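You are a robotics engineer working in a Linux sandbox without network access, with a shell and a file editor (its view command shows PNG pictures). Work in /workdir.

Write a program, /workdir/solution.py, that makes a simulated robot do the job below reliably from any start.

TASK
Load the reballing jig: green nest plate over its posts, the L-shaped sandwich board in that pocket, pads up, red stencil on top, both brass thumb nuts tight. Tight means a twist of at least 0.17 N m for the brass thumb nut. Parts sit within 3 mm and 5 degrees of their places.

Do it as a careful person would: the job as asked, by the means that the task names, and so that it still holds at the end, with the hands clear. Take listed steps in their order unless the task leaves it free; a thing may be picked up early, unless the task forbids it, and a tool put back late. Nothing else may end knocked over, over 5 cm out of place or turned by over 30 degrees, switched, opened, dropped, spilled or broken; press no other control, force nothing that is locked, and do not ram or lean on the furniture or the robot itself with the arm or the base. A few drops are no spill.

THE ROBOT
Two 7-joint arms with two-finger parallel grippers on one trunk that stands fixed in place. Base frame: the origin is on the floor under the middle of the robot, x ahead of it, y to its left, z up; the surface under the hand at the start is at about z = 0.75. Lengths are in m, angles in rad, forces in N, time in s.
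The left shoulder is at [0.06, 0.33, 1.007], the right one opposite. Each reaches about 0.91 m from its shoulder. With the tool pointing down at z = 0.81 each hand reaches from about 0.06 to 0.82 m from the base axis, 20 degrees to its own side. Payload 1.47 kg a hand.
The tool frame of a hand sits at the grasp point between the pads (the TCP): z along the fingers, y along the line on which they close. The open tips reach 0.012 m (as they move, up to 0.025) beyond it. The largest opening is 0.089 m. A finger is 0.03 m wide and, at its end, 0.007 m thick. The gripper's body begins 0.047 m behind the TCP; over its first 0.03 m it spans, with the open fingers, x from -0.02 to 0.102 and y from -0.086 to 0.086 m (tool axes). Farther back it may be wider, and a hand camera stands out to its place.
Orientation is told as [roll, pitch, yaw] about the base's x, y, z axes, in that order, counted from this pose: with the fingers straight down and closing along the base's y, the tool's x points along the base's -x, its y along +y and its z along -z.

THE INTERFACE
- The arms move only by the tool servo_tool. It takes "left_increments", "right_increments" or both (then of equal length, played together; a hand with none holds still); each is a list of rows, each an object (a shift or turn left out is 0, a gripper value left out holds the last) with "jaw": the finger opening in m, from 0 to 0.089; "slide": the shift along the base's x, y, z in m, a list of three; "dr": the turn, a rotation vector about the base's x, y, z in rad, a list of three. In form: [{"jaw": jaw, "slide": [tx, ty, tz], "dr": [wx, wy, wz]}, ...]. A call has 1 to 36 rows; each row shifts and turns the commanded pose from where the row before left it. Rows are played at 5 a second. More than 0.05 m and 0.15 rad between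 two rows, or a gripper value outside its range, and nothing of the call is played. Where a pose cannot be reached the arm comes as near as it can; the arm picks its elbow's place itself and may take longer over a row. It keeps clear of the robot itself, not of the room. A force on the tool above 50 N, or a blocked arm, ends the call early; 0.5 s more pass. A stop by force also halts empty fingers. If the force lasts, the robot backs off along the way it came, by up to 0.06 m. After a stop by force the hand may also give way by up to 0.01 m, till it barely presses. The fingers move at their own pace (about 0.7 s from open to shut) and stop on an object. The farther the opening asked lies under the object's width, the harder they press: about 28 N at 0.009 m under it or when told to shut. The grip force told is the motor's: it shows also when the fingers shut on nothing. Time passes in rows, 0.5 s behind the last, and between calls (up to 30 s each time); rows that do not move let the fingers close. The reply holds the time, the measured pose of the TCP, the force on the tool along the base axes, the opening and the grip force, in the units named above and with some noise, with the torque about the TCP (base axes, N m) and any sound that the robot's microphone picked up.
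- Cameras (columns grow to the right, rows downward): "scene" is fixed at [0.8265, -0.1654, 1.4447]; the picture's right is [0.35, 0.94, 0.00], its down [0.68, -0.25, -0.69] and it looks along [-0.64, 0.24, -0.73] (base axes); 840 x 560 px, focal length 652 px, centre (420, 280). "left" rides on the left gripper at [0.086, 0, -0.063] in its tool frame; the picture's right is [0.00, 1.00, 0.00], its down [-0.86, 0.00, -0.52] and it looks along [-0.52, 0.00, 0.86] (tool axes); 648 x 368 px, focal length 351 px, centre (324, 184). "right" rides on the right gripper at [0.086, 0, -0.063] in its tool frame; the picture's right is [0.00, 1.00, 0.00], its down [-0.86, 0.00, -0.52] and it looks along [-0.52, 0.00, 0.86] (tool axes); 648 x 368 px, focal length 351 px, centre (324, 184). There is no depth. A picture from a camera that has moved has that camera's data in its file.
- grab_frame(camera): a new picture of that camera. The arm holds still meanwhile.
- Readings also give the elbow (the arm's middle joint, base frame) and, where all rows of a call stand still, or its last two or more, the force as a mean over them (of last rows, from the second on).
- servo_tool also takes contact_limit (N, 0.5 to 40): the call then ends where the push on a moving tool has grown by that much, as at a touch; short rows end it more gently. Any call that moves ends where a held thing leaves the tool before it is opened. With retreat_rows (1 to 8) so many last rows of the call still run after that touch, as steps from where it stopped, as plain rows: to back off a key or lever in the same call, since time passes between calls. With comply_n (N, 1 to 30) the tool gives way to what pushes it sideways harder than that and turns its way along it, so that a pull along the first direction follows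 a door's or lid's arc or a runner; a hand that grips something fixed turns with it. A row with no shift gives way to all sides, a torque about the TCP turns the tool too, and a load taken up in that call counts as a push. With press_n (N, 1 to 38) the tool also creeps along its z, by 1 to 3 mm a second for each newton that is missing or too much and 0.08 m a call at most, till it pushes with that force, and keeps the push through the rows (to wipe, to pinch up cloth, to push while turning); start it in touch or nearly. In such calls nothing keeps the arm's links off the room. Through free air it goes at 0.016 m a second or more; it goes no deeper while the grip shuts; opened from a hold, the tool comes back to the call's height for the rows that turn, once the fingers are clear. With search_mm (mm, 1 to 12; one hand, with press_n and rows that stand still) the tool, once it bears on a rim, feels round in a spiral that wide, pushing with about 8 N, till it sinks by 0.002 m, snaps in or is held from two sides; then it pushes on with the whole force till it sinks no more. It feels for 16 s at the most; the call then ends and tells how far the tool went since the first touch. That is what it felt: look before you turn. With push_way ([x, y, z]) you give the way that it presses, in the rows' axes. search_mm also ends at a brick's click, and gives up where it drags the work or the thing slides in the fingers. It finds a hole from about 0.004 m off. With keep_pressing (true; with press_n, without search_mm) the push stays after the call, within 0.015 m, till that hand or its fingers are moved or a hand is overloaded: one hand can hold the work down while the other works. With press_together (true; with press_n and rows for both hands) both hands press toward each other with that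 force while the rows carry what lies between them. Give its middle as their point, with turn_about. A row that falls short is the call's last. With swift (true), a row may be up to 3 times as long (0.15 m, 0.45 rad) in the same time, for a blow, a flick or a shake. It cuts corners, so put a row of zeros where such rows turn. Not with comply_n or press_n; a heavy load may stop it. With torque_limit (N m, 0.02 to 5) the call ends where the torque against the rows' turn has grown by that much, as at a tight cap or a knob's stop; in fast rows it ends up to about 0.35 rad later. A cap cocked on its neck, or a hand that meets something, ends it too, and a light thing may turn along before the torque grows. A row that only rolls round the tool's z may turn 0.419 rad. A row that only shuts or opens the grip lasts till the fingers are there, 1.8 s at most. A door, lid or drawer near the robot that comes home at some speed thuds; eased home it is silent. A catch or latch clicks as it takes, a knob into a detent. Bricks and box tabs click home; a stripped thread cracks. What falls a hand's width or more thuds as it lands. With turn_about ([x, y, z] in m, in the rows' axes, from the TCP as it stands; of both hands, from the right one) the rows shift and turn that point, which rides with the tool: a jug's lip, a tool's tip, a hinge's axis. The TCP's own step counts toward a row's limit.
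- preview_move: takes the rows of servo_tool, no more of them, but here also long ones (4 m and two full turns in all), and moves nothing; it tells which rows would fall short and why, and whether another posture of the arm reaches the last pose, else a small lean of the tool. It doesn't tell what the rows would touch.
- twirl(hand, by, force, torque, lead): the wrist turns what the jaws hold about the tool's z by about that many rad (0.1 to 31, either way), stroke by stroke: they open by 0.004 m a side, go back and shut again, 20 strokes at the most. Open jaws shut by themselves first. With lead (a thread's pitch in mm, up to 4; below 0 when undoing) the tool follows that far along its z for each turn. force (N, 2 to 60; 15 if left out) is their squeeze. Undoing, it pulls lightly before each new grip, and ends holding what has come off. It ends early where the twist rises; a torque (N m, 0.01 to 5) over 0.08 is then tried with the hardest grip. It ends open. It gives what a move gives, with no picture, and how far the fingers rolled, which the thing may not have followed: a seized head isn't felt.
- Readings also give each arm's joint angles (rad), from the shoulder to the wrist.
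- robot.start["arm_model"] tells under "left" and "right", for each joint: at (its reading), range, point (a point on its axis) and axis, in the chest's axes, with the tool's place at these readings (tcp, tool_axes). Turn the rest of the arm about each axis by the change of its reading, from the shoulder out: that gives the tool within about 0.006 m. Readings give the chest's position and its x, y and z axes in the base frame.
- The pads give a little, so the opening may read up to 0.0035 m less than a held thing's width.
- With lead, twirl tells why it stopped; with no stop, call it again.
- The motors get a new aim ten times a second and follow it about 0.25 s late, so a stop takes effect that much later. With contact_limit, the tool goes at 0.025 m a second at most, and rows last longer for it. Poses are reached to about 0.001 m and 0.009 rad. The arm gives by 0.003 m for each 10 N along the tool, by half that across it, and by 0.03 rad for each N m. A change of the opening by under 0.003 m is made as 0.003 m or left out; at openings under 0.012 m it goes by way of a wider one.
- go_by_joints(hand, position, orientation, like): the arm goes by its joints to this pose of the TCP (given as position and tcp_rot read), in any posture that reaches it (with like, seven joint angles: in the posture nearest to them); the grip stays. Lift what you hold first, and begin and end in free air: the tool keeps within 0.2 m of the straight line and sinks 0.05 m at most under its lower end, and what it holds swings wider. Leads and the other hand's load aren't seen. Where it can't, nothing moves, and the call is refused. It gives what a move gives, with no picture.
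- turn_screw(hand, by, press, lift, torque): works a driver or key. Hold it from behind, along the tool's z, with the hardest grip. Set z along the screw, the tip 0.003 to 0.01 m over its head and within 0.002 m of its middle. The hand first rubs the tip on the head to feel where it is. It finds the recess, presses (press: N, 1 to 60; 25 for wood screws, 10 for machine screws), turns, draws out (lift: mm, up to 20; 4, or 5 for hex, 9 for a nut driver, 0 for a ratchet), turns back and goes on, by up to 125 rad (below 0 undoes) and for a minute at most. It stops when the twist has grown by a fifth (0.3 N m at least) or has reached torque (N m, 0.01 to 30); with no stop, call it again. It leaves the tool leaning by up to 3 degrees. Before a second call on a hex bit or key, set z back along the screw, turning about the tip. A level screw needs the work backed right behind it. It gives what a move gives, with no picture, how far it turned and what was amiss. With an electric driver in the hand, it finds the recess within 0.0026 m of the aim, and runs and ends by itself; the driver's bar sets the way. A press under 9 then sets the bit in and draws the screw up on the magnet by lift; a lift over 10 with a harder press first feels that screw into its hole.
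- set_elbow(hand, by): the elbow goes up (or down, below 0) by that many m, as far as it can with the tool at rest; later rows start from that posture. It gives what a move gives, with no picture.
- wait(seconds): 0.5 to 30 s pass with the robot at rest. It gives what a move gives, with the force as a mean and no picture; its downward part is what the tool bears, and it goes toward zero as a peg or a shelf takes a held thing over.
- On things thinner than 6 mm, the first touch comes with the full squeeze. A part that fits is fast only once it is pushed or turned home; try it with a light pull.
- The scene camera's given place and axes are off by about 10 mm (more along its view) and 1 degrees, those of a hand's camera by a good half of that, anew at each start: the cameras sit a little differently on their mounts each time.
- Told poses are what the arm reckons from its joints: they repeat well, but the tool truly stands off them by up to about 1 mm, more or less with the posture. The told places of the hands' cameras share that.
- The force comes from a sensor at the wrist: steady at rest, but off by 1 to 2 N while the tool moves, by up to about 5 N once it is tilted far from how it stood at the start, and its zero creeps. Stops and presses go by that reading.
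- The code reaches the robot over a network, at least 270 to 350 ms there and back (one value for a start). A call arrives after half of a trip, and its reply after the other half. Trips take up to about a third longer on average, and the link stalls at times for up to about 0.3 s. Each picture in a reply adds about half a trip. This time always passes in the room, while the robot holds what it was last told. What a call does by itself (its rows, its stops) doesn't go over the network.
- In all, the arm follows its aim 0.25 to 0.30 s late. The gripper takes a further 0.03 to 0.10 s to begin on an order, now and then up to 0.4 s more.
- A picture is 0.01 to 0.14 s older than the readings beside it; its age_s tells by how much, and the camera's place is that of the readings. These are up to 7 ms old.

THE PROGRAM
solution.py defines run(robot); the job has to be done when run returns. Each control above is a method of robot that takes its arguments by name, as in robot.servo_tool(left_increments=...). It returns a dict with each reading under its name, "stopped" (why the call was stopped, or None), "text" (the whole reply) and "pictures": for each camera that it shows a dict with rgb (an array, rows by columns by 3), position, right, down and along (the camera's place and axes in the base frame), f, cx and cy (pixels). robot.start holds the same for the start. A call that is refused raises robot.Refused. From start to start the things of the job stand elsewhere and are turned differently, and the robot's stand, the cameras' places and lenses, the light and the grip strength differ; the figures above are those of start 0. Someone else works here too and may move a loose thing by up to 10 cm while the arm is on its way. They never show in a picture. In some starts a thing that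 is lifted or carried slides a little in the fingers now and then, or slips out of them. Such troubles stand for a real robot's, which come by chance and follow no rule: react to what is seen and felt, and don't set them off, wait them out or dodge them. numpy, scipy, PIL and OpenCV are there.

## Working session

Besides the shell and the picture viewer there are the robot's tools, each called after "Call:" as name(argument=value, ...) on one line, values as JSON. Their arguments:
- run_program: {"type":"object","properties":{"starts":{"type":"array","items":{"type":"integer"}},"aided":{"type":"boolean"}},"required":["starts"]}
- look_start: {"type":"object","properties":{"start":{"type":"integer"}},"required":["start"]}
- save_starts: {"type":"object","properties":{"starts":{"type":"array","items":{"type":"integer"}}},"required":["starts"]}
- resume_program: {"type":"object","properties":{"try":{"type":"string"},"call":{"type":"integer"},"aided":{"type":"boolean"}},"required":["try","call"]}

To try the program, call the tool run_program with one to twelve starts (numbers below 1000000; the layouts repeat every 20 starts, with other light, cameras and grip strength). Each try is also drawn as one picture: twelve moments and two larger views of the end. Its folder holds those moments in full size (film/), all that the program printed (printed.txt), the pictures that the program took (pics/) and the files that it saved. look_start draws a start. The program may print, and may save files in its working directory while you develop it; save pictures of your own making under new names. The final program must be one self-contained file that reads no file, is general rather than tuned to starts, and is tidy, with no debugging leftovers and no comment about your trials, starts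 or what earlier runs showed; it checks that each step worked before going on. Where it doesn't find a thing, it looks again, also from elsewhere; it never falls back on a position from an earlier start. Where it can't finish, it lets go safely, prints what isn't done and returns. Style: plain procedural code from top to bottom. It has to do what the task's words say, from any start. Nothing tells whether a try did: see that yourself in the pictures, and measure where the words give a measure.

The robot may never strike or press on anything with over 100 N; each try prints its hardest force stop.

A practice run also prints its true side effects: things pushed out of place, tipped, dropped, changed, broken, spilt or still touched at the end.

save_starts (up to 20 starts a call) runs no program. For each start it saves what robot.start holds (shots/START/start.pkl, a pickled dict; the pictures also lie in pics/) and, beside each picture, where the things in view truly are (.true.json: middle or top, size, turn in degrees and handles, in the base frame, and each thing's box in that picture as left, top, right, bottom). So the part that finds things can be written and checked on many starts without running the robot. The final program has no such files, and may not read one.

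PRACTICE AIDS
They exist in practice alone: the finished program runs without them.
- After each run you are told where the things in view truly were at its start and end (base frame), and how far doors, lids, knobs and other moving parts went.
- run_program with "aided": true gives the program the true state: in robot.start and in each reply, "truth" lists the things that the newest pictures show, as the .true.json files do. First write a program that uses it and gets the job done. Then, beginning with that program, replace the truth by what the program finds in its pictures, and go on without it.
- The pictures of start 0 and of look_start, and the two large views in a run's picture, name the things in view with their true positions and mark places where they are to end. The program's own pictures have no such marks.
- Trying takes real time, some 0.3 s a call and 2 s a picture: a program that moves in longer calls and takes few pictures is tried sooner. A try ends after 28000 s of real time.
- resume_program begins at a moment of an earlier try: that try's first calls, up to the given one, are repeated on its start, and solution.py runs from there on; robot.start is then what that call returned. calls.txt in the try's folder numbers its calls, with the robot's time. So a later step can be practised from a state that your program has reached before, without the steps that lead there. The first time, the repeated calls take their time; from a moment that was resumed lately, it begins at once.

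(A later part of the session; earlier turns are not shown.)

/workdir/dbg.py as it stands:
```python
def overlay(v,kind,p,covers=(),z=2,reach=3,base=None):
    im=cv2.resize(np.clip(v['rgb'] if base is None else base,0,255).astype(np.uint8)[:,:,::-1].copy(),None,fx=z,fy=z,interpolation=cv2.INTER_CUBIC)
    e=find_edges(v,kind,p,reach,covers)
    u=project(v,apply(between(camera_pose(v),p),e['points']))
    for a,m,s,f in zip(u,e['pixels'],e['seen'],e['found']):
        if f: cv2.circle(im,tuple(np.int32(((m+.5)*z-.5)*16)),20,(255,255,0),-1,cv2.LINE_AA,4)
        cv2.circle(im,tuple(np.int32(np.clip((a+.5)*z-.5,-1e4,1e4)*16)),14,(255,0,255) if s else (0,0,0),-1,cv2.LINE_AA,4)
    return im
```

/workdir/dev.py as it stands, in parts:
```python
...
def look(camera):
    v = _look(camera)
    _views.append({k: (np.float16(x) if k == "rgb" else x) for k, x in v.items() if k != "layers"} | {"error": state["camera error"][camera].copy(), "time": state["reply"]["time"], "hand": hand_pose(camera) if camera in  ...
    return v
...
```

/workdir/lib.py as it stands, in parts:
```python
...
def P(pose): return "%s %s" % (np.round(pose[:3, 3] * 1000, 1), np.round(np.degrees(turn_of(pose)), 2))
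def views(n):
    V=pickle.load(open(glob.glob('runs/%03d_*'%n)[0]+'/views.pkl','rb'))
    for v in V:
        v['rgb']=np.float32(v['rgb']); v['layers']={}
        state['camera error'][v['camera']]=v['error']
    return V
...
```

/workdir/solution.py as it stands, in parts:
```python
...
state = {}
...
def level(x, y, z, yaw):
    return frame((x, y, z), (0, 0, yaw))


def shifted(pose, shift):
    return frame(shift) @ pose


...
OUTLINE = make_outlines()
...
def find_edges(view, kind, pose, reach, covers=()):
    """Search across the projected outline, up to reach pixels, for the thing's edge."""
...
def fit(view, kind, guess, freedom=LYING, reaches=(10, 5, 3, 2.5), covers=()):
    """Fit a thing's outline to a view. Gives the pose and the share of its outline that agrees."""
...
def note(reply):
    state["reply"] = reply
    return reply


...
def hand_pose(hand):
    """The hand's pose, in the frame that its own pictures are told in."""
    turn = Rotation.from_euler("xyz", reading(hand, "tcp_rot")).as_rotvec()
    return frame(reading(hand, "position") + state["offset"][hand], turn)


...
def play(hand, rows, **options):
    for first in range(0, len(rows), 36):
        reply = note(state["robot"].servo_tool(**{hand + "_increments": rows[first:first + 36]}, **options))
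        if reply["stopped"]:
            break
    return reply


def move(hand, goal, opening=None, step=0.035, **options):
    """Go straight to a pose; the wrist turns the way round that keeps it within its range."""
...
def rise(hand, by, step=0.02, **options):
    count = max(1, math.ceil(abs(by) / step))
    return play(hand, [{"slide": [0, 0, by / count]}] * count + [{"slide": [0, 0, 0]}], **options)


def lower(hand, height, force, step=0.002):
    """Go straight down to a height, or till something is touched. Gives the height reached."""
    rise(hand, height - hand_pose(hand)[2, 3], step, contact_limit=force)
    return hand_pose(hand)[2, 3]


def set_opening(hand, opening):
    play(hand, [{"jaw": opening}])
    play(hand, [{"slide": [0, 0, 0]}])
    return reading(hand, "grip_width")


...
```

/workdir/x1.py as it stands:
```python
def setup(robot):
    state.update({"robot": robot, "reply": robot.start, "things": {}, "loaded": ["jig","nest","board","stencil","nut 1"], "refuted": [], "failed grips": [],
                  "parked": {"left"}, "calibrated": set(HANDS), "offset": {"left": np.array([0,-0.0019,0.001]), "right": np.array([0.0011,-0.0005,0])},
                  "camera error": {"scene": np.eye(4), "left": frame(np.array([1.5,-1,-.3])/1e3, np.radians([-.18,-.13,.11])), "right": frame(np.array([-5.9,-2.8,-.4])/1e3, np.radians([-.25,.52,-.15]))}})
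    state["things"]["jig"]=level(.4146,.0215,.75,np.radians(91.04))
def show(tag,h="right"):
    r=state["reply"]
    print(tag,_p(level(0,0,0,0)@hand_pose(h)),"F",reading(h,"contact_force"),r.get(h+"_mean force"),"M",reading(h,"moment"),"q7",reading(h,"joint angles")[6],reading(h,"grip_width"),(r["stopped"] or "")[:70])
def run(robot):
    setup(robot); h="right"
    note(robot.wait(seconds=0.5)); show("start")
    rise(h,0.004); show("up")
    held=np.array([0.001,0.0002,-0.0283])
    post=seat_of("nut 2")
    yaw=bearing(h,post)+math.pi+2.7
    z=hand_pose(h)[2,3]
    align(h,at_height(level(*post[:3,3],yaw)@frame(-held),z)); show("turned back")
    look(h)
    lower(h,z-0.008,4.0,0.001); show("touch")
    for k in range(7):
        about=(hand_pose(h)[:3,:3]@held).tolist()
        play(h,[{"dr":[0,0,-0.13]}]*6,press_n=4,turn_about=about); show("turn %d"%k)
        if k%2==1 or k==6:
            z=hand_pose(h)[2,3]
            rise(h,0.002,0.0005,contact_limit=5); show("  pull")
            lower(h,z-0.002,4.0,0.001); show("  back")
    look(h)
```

View /workdir/v/a.png

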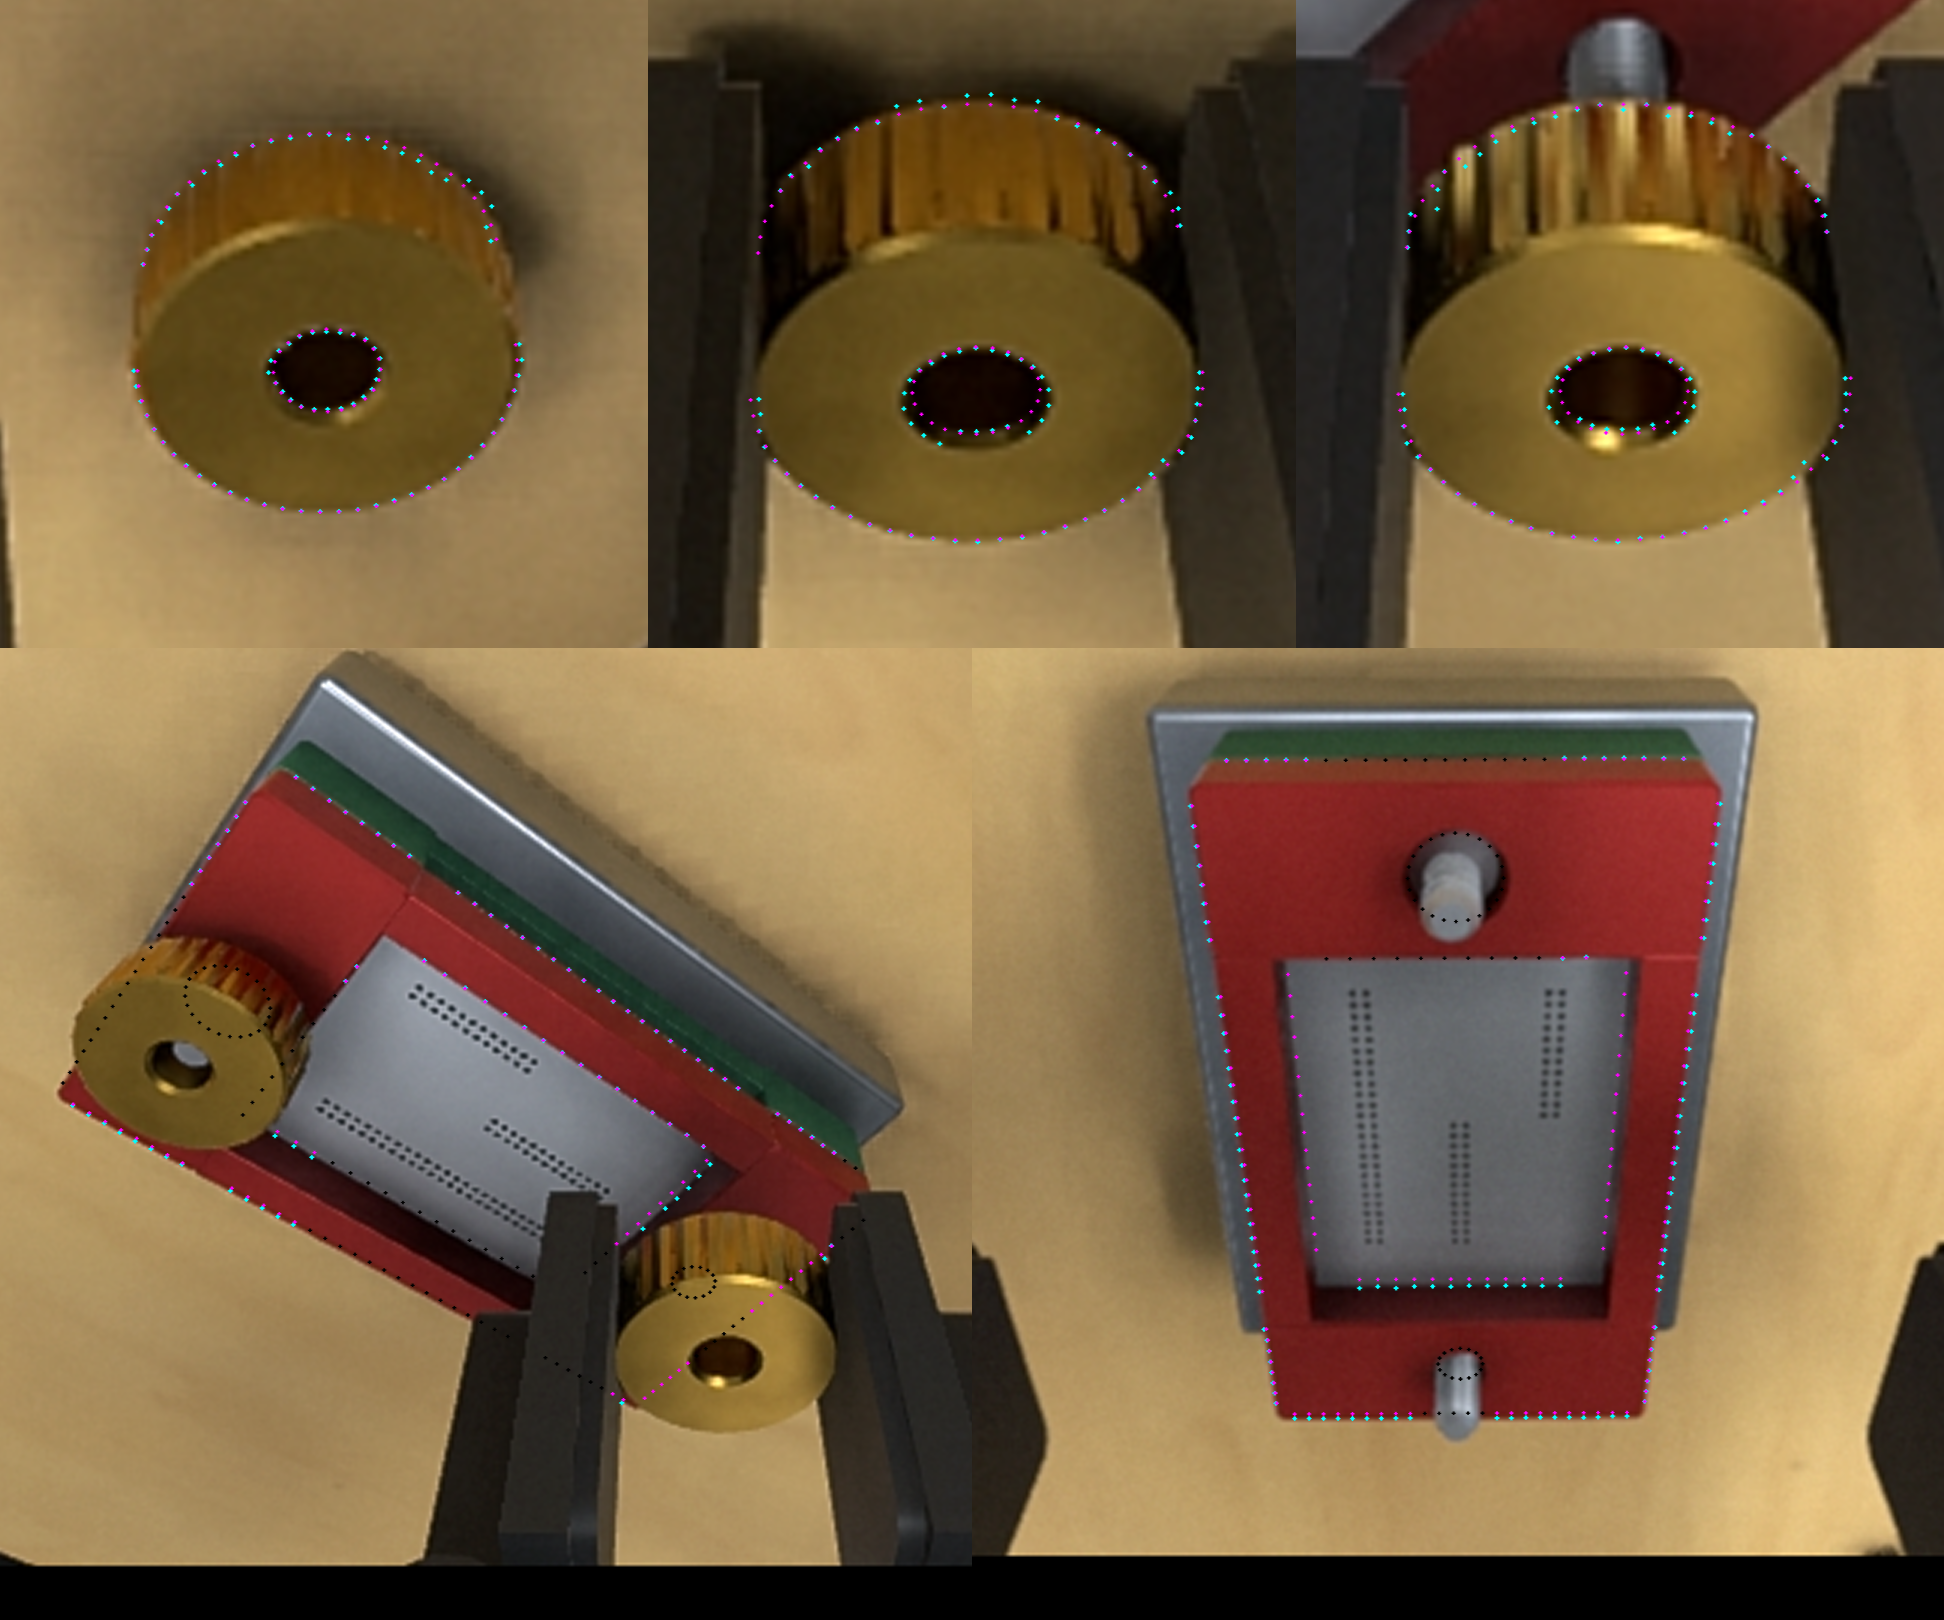

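```bash
cd /workdir; python - <<'E'
s=open('x1.py').read()
s=s[:s.index('def run(')]+'''def tw(h,**k):
    r=note(state["robot"].twirl(hand=h,**k)); show("twirl %s %s %s"%(k,r.get("fingers rolled"),r.get("strokes"))); 
    for l in r["text"].split("\\n"):
        if "sound" in l or "heard" in l: print(l)
def run(robot):
    setup(robot); h="right"
    note(robot.wait(seconds=0.5)); show("start")
    rise(h,0.004); show("up")
    move(h,shifted(hand_pose(h),[0.001,0.0005,0])); 
    lower(h,0.818,4.0,0.001); show("touch")
    r=play(h,[{"slide":[0,0,0]}]*2,press_n=8,search_mm=4); show("search"); print([l for l in r["text"].split("\\n") if not l.startswith(("left_","right_","chest"))])
    look(h)
    tw(h,by=25,force=20,torque=0.22,lead=1.0); print(list(state["reply"].keys()))
    look(h)
    tw(h,by=20,force=20,torque=0.22,lead=1.0)
    look(h)
    for lim in (0.15,0.2,0.25,0.3):
        set_opening(h,0.014); note(robot.wait(seconds=0.5)); show("gripped")
        play(h,[{"dr":[0,0,-0.01]}]*30+[{"slide":[0,0,0]}]*2,torque_limit=lim); show("limit %s"%lim)
        note(robot.wait(seconds=0.5)); show("  wait")
        set_opening(h,0.034)
    look(h)
'''
open('x1.py','w').write(s)
E
cat src/*.py dbg.py dev.py x1.py > solution.py
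cat > t9.py <<'E'
exec(open('lib.py').read())
from scipy.optimize import least_squares
R={n:views(n) for n in (7,8,9)}
def use(v): state['camera error'][v['camera']]=[u for u in R[v['run']] if u['camera']==v['camera']][-1]['error']
for n in R:
    for v in R[n]: v['run']=n
sets={'nest':[(n,list(range(1,7))+([9,10,11,12] if n==7 else [9,10,11]),level(.3257,.0882,.75,np.radians(85))) for n in (7,8,9)],
 'stencil':[(7,list(range(16,22)),level(.2965,-.083,.75,np.radians(3))),(8,list(range(15,21)),level(.2965,-.083,.75,np.radians(3))),(9,list(range(15,21)),level(.2965,-.083,.75,np.radians(3)))]}
for kind,S in sets.items():
    O=OUTLINE[kind]*[1e3,1e3,1,1,1e3,1e3]
    x,y=abs(O[:,0]),abs(O[:,1])
    grp=np.where(np.hypot(x-39,y)<6,0,np.where(x>49,1,np.where((y>27)&(x>29),2,np.where(y>27,3,4))))
    rows=[]
    for n,idx,p in S:
        for i in idx:
            v=R[n][i];use(v)
            q,s=fit(v,kind,p)
            e=find_edges(v,kind,q,2.5)
            wall=e['points'][:,2]<OUTLINE[kind][:,4]-1e-6
            print(kind,n,i,'h%.3f'%v['hand'][2,3],P(q)[:22],round(s,2),' '.join('%d%s:%5.2f'%(g,'TW'[w],np.median(e['offset'][m])) if (m:=e['found']&(grp==g)&(wall==w)).sum()>3 else '   --   ' for g in range(5) for w in (0,1) if (g,w)!=(0,1)))
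E
python t9.py
```

```text
nest 7 1 h0.930 [326.   88.5 750. ] [- 0.84 0T: 0.39 1T:-0.22 1W:-0.16 2T:-0.28 2W:-2.07 3T:-0.25 3W:-1.31    --       --   
nest 7 2 h0.841 [326.   88.4 750. ] [- 0.88 0T:-0.05 1T: 0.25 1W: 0.09 2T:-0.21 2W:-0.16 3T:-0.16 3W:-1.61    --       --   
nest 7 3 h0.919 [325.9  88.4 750. ] [- 0.86 0T: 0.31 1T: 0.02 1W:-2.59 2T:-0.25 2W:-0.41 3T:-0.23 3W:-0.21    --       --   
nest 7 4 h0.840 [326.   88.2 750. ] [- 0.94 0T: 0.10 1T: 0.36    --    2T:-0.25 2W:-0.22 3T:-0.21 3W:-0.85    --       --   
nest 7 5 h0.930 [325.8  88.3 750. ] [  0.84 0T: 0.91 1T:-0.04    --    2T:-0.26    --    3T:-0.18    --       --       --   
nest 7 6 h0.840 [325.9  88.3 750. ] [  0.85 0T: 0.46 1T: 0.28    --    2T:-0.13 2W:-0.20 3T:-0.13    --       --       --   
nest 7 9 h0.900 [325.6  88.2 750. ] [- 0.86 0T: 0.76 1T:-0.16    --    2T:-0.28    --    3T:-0.12    --       --       --   
nest 7 10 h0.815 [325.8  88.5 750. ] [  0.93 0T: 0.42 1T: 0.73 1W: 0.25 2T: 0.16    --    3T: 0.26    --       --       --   
nest 7 11 h0.790 [325.7  88.1 750. ] [  0.74 0T: 0.17 1T: 1.87 1W: 0.07 2T: 0.53    --    3T: 0.57    --       --       --   
nest 7 12 h0.774 [325.7  88.  750. ] [- 0.91 0T: 0.34    --    1W:-0.01 2T: 0.82    --    3T: 0.76    --       --       --   
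nest 8 1 h0.930 [325.7  88.5 750. ] [  0.91 0T: 0.16 1T:-0.21 1W:-0.99 2T:-0.34    --    3T:-0.20    --       --       --   
nest 8 2 h0.850 [326.3  88.4 750. ] [- 0.88 0T: 0.12 1T: 0.05    --    2T:-0.26 2W:-0.55 3T:-0.25 3W:-2.02    --       --   
nest 8 3 h0.920 [325.8  88.5 750. ] [- 0.84 0T: 0.63 1T:-0.07    --    2T:-0.60 2W:-0.65 3T:-0.52 3W:-0.26    --       --   
nest 8 4 h0.920 [325.4  88.2 750. ] [- 0.88 0T: 0.24 1T:-0.09    --    2T:-0.44 2W:-0.84 3T:-0.41 3W:-1.75    --       --   
nest 8 5 h0.930 [325.9  88.2 750. ] [- 0.85 0T: 0.87 1T:-0.03    --    2T:-0.27 2W:-0.47 3T:-0.25 3W:-0.16    --       --   
nest 8 6 h0.850 [326.   88.3 750. ] [  0.88 0T: 0.63 1T: 0.18    --    2T:-0.15 2W:-0.52 3T:-0.20    --       --       --   
nest 8 9 h0.900 [326.  88. 750.] [-0.  0.85 0T: 0.84 1T:-0.26    --    2T:-0.28    --    3T:-0.15    --       --       --   
nest 8 10 h0.800 [325.7  88.2 750. ] [  0.95 0T: 0.48 1T: 0.89 1W: 0.15 2T: 0.13    --    3T: 0.16    --       --       --   
nest 8 11 h0.774 [326.1  88.1 750. ] [- 0.92 0T: 0.37    --    1W:-0.01 2T: 0.46    --    3T: 0.51    --       --       --   
nest 9 1 h0.932 [325.6  88.4 750. ] [  0.88 0T: 0.43 1T:-0.03 1W:-1.29 2T:-0.29    --    3T:-0.18    --       --       --   
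nest 9 2 h0.849 [326.2  88.3 750. ] [- 0.88 0T:-0.01 1T: 0.05    --    2T:-0.25 2W:-0.58 3T:-0.24 3W:-2.10    --       --   
nest 9 3 h0.920 [325.8  88.4 750. ] [- 0.86 0T: 0.72 1T:-0.01    --    2T:-0.65 2W:-0.49 3T:-0.53 3W:-0.29    --       --   
nest 9 4 h0.921 [325.5  88.1 750. ] [- 0.86 0T: 0.31 1T:-0.08    --    2T:-0.34 2W:-0.95 3T:-0.26 3W:-1.96    --       --   
nest 9 5 h0.929 [325.9  88.2 750. ] [- 0.85 0T: 0.76 1T:-0.06    --    2T:-0.37 2W:-0.48 3T:-0.30 3W:-0.21    --       --   
nest 9 6 h0.851 [326.   88.3 750. ] [  0.86 0T: 0.48 1T: 0.19    --    2T:-0.15 2W:-0.50 3T:-0.16    --       --       --   
nest 9 9 h0.900 [325.9  88.1 750. ] [- 0.85 0T: 0.85 1T:-0.09    --    2T:-0.32    --    3T:-0.19    --       --       --   
nest 9 10 h0.800 [326.  88. 750.] [ 0.  0.96 0T: 0.54 1T: 0.65 1W: 0.26 2T: 0.01    --    3T: 0.13    --       --       --   
nest 9 11 h0.774 [325.8  88.  750. ] [- 0.91 0T: 0.38    --    1W: 0.04 2T: 0.44    --    3T: 0.56    --       --       --   
stencil 7 16 h0.930 [296.6 -83.2 750. ] [  0.68 0T: 0.09 1T:-0.09 1W:-1.22 2T:-0.11 2W:-2.53 3T: 0.04 3W:-2.41 4T:-0.17    --   
stencil 7 17 h0.840 [296.5 -82.9 750. ] [- 0.93 0T:-0.08 1T: 0.05    --    2T:-0.32 2W:-0.62 3T: 0.02 3W:-0.86 4T:-0.42 4W:-0.99
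stencil 7 18 h0.920 [296.5 -83.2 750. ] [  0.76 0T: 0.00 1T: 0.03    --    2T:-0.25    --    3T:-0.04    --    4T:-0.64 4W:-2.27
stencil 7 19 h0.840 [296.6 -83.4 750. ] [- 0.89 0T:-0.15 1T: 0.02    --    2T:-0.39 2W:-0.28 3T:-0.06 3W:-0.51 4T:-0.51 4W:-0.81
stencil 7 20 h0.930 [296.8 -83.1 750. ] [0 0.8 0T: 0.01 1T:-0.03 1W:-2.57 2T:-0.32 2W:-0.68 3T:-0.25 3W:-0.56 4T:-0.43 4W:-2.29
stencil 7 21 h0.840 [296.6 -83.2 750. ] [- 0.82 0T:-0.23 1T: 0.04    --    2T:-0.39 2W:-0.07 3T:-0.04 3W:-0.28 4T:-1.08 4W:-1.62
stencil 8 15 h0.928 [296.4 -83.3 750. ] [- 0.72 0T: 0.03 1T:-0.01    --    2T:-0.31    --    3T:-0.09    --    4T:-0.69 4W:-1.35
stencil 8 16 h0.851 [296.4 -83.3 750. ] [  0.96 0T:-0.05 1T:-0.09    --    2T:-0.38 2W:-0.38 3T:-0.10 3W:-0.62 4T:-0.50 4W:-0.79
stencil 8 17 h0.920 [296.4 -83.1 750. ] [- 0.81 0T: 0.09 1T: 0.12    --    2T:-0.26 2W:-0.77 3T:-0.12 3W:-0.70 4T:-0.35 4W:-2.31
stencil 8 18 h0.920 [296.6 -83.4 750. ] [0 0.79 0T: 0.10 1T:-0.16    --    2T:-0.28 2W:-1.35 3T:-0.04    --    4T:-0.04 4W:-1.06
stencil 8 19 h0.930 [296.5 -83.2 750. ] [  0.81 0T: 0.02 1T:-0.10 1W:-2.61 2T:-0.30 2W:-0.74 3T:-0.19 3W:-0.53 4T:-0.40 4W:-2.26
stencil 8 20 h0.850 [296.4 -83.3 750. ] [- 0.81 0T:-0.26 1T:-0.08    --    2T:-0.38 2W:-0.11 3T:-0.07 3W:-0.36 4T:-1.00 4W:-1.75
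stencil 9 15 h0.929 [296.5 -83.3 750. ] [- 0.78 0T: 0.05 1T: 0.03 1W:-2.69 2T:-0.25    --    3T:-0.04    --    4T:-0.73 4W:-1.26
stencil 9 16 h0.850 [296.4 -83.3 750. ] [  0.95 0T:-0.05 1T: 0.07    --    2T:-0.35 2W:-0.21 3T:-0.05 3W:-0.53 4T:-0.57 4W:-0.88
stencil 9 17 h0.920 [296.5 -83.2 750. ] [- 0.81 0T:-0.08 1T: 0.07    --    2T:-0.28 2W:-0.57 3T:-0.09 3W:-0.54 4T:-0.47 4W:-2.21
stencil 9 18 h0.920 [296.4 -83.3 750. ] [0 0.82 0T: 0.11 1T:-0.11    --    2T:-0.32 2W:-1.12 3T:-0.06 3W:-1.51 4T:-0.23 4W:-1.04
stencil 9 19 h0.930 [296.6 -83.4 750. ] [0 0.79 0T:-0.00 1T:-0.04 1W:-2.58 2T:-0.32 2W:-0.62 3T:-0.23 3W:-0.47 4T:-0.43 4W:-2.32
stencil 9 20 h0.849 [296.4 -83.2 750. ] [- 0.82 0T:-0.26 1T: 0.05    --    2T:-0.36 2W:-0.09 3T:-0.04 3W:-0.28 4T:-0.99 4W:-1.70
```

Call:
resume_program(try="009_start0", call=186, aided=true)

```text
start 0: the program ran to its end; ended at 675 s after 39 calls; force stops 0; side effects: none; picture: runs/011_start0/film.png
truly, at the start (base frame, m): green nest plate middle [0.326, 0.09, 0.755], turned -95.0 degrees; sandwich board middle [0.456, -0.174, 0.752], turned -45.0 degrees; red stencil middle [0.296, -0.083, 0.754], turned -177.0 degrees; brass thumb nut middle [0.257, 0.042, 0.757], turned -71.0 degrees; brass thumb nut middle [0.425, 0.125, 0.757], turned 32.0 degrees; drinking glass middle [0.512, 0.305, 0.793], turned 90.0 degrees; reballing jig middle [0.415, 0.02, 0.774], turned -90.0 degrees; battery charger plug middle [0.58, 0.39, 0.806], turned 0.0 degrees; polishing cloth middle [0.564, 0.056, 0.75], its own corners [[0.649, 0.016, 0.751], [0.603, 0.136, 0.75], [0.482, 0.096, 0.751], [0.528, -0.024, 0.75]], 100% lying open; board brush middle [0.54, -0.178, 0.753], turned 121.0 degrees; battery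 charger cord middle [0.655, 0.293, 0.759]; spare battery middle [0.695, 0.225, 0.752], turned 86.0 degrees; spare battery middle [0.7, 0.145, 0.752], turned 93.0 degrees; press weight middle [0.615, -0.24, 0.776], turned 66.0 degrees; steel parts dish middle [0.615, -0.065, 0.758], turned 90.0 degrees
truly, at the end (base frame, m): green nest plate middle [0.408, 0.015, 0.773], turned -96.0 degrees; red stencil middle [0.408, 0.015, 0.783], turned -96.0 degrees; brass thumb nut middle [0.403, -0.024, 0.794], turned 168.0 degrees; brass thumb nut middle [0.412, 0.054, 0.794], turned -81.0 degrees; reballing jig middle [0.408, 0.015, 0.774], turned -96.0 degrees; polishing cloth middle [0.564, 0.056, 0.75], its own corners [[0.649, 0.016, 0.751], [0.603, 0.136, 0.75], [0.482, 0.096, 0.751], [0.528, -0.024, 0.75]], 100% lying open; board brush middle [0.54, -0.178, 0.753], turned 121.0 degrees; steel parts dish middle [0.615, -0.065, 0.758], turned 90.0 degrees; top right small parts cabinet drawer middle [0.415, 0.595, 0.848], slid to 0.0 (shut 0.0, open 0.125); drinking glass middle [0.512, 0.305, 0.793], turned 90.0 degrees; spare battery middle [0.7, 0.145, 0.752], turned 93.0 degrees; battery charger plug middle [0.58, 0.39, 0.806], turned 0.0 degrees; spare battery middle [0.695, 0.225, 0.752], turned 86.0 degrees; battery charger cord middle [0.655, 0.293, 0.759]
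truly, parts that move: top right small parts cabinet drawer slides from 0 (shut) to 125 (open) mm: 0 at the start, 0 to 0 on the way, 0 at the end
7]", 'the right tool went since the first touch: [-0.0016, -0.0045, -0.0053]', 'stopped in row 2 (right hand): it sank and bears again, or is held from two sides; the commanded pose is now the measured one']
twirl {'by': 25, 'force': 20, 'torque': 0.22, 'lead': 1.0} 19.199 7 [414.2 -20.  817.2] [ 0.15 -0.79 20.8 ] F [0.4, 0.5, 0.0] [0.44, 0.31, -0.06] M [-0.06, 0.06, 0.0] q7 2.74 0.0357 
['stopped', 'text', 'time', 'left_position', 'left_tcp_rot', 'left_contact_force', 'left_mean force', 'left_moment', 'left_grip_width', 'left_grasp_force', 'left_joint angles', 'left_elbow', 'right_position', 'right_tcp_rot', 'right_contact_force', 'right_mean force', 'right_moment', 'right_grip_width', 'right_grasp_force', 'right_joint angles', 'right_elbow', 'chest position', 'chest axes', 'fingers rolled', 'strokes', 'truth', 'pictures']
twirl {'by': 20, 'force': 20, 'torque': 0.22, 'lead': 1.0} 15.708 6 [412.9 -20.3 816.3] [-0.4  -0.72 20.68] F [0.2, 0.2, 0.1] [0.25, 0.27, 0.08] M [-0.02, 0.03, 0.0] q7 2.751 0.0357 
gripped [413.1 -20.  816.2] [-0.4  -0.72 20.68] F [0.3, 0.2, 0.2] [0.23, 0.26, 0.2] M [-0.03, 0.04, -0.01] q7 2.751 0.0235 
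limit 0.15 [413.2 -19.9 816.2] [-0.5  -0.65  3.49] F [0.3, 0.2, 0.3] [0.31, 0.25, 0.2] M [-0.04, 0.05, 0.0] q7 3.044 0.0235 
  wait [413.2 -19.9 816.2] [-0.5  -0.65  3.49] F [0.2, 0.3, 0.0] [0.31, 0.32, 0.19] M [-0.04, 0.01, 0.0] q7 3.044 0.0235 
gripped [413.2 -19.9 816.2] [-0.49 -0.7   3.49] F [0.2, 0.4, 0.1] [0.15, 0.36, 0.18] M [-0.05, 0.03, -0.02] q7 3.044 0.0235 
limit 0.2 [408.9 -21.  816.1] [-0.24 -0.22 -3.21] F [9.3, 5.0, 6.9] [9.3, 5.11, 6.99] M [0.1, -0.16, 0.0] q7 3.061 0.0235 
  wait [408.9 -21.  816.1] [-0.24 -0.22 -3.21] F [9.0, 5.0, 7.0] [9.15, 5.02, 6.96] M [0.1, -0.18, 0.0] q7 3.061 0.0235 
gripped [408.9 -21.  816.1] [-0.24 -0.22 -3.21] F [0.5, 0.6, 0.2] [0.41, 0.64, 0.28] M [-0.05, 0.05, -0.02] q7 3.063 0.0235 
limit 0.25 [399.1 -23.4 811.1] [ 0.15  1.2  -3.61] F [10.0, 7.1, 11.1] [9.79, 7.46, 11.74] M [0.02, -0.25, -0.1] q7 3.061 0.0235 
  wait [399.1 -23.5 811.1] [ 0.15  1.2  -3.61] F [9.7, 7.0, 11.2] [9.79, 7.13, 11.19] M [0.04, -0.28, -0.1] q7 3.061 0.0235 
gripped [399.2 -23.4 811.6] [ 0.15  1.2  -3.73] F [0.5, 0.3, 1.9] [0.33, 0.39, 1.86] M [-0.06, 0.04, -0.02] q7 3.063 0.0235 
limit 0.3 [399.2 -23.4 811.6] [ 0.15  1.2  -3.73] F [0.3, 0.2, 1.9] None M [-0.04, 0.03, -0.02] q7 3.063 0.0235 
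  wait [399.2 -23.4 811.6] [ 0.15  1.2  -3.73] F [0.4, 0.5, 1.8] [0.35, 0.4, 1.87] M [-0.08, 0.02, -0.01] q7 3.063 0.0235
```

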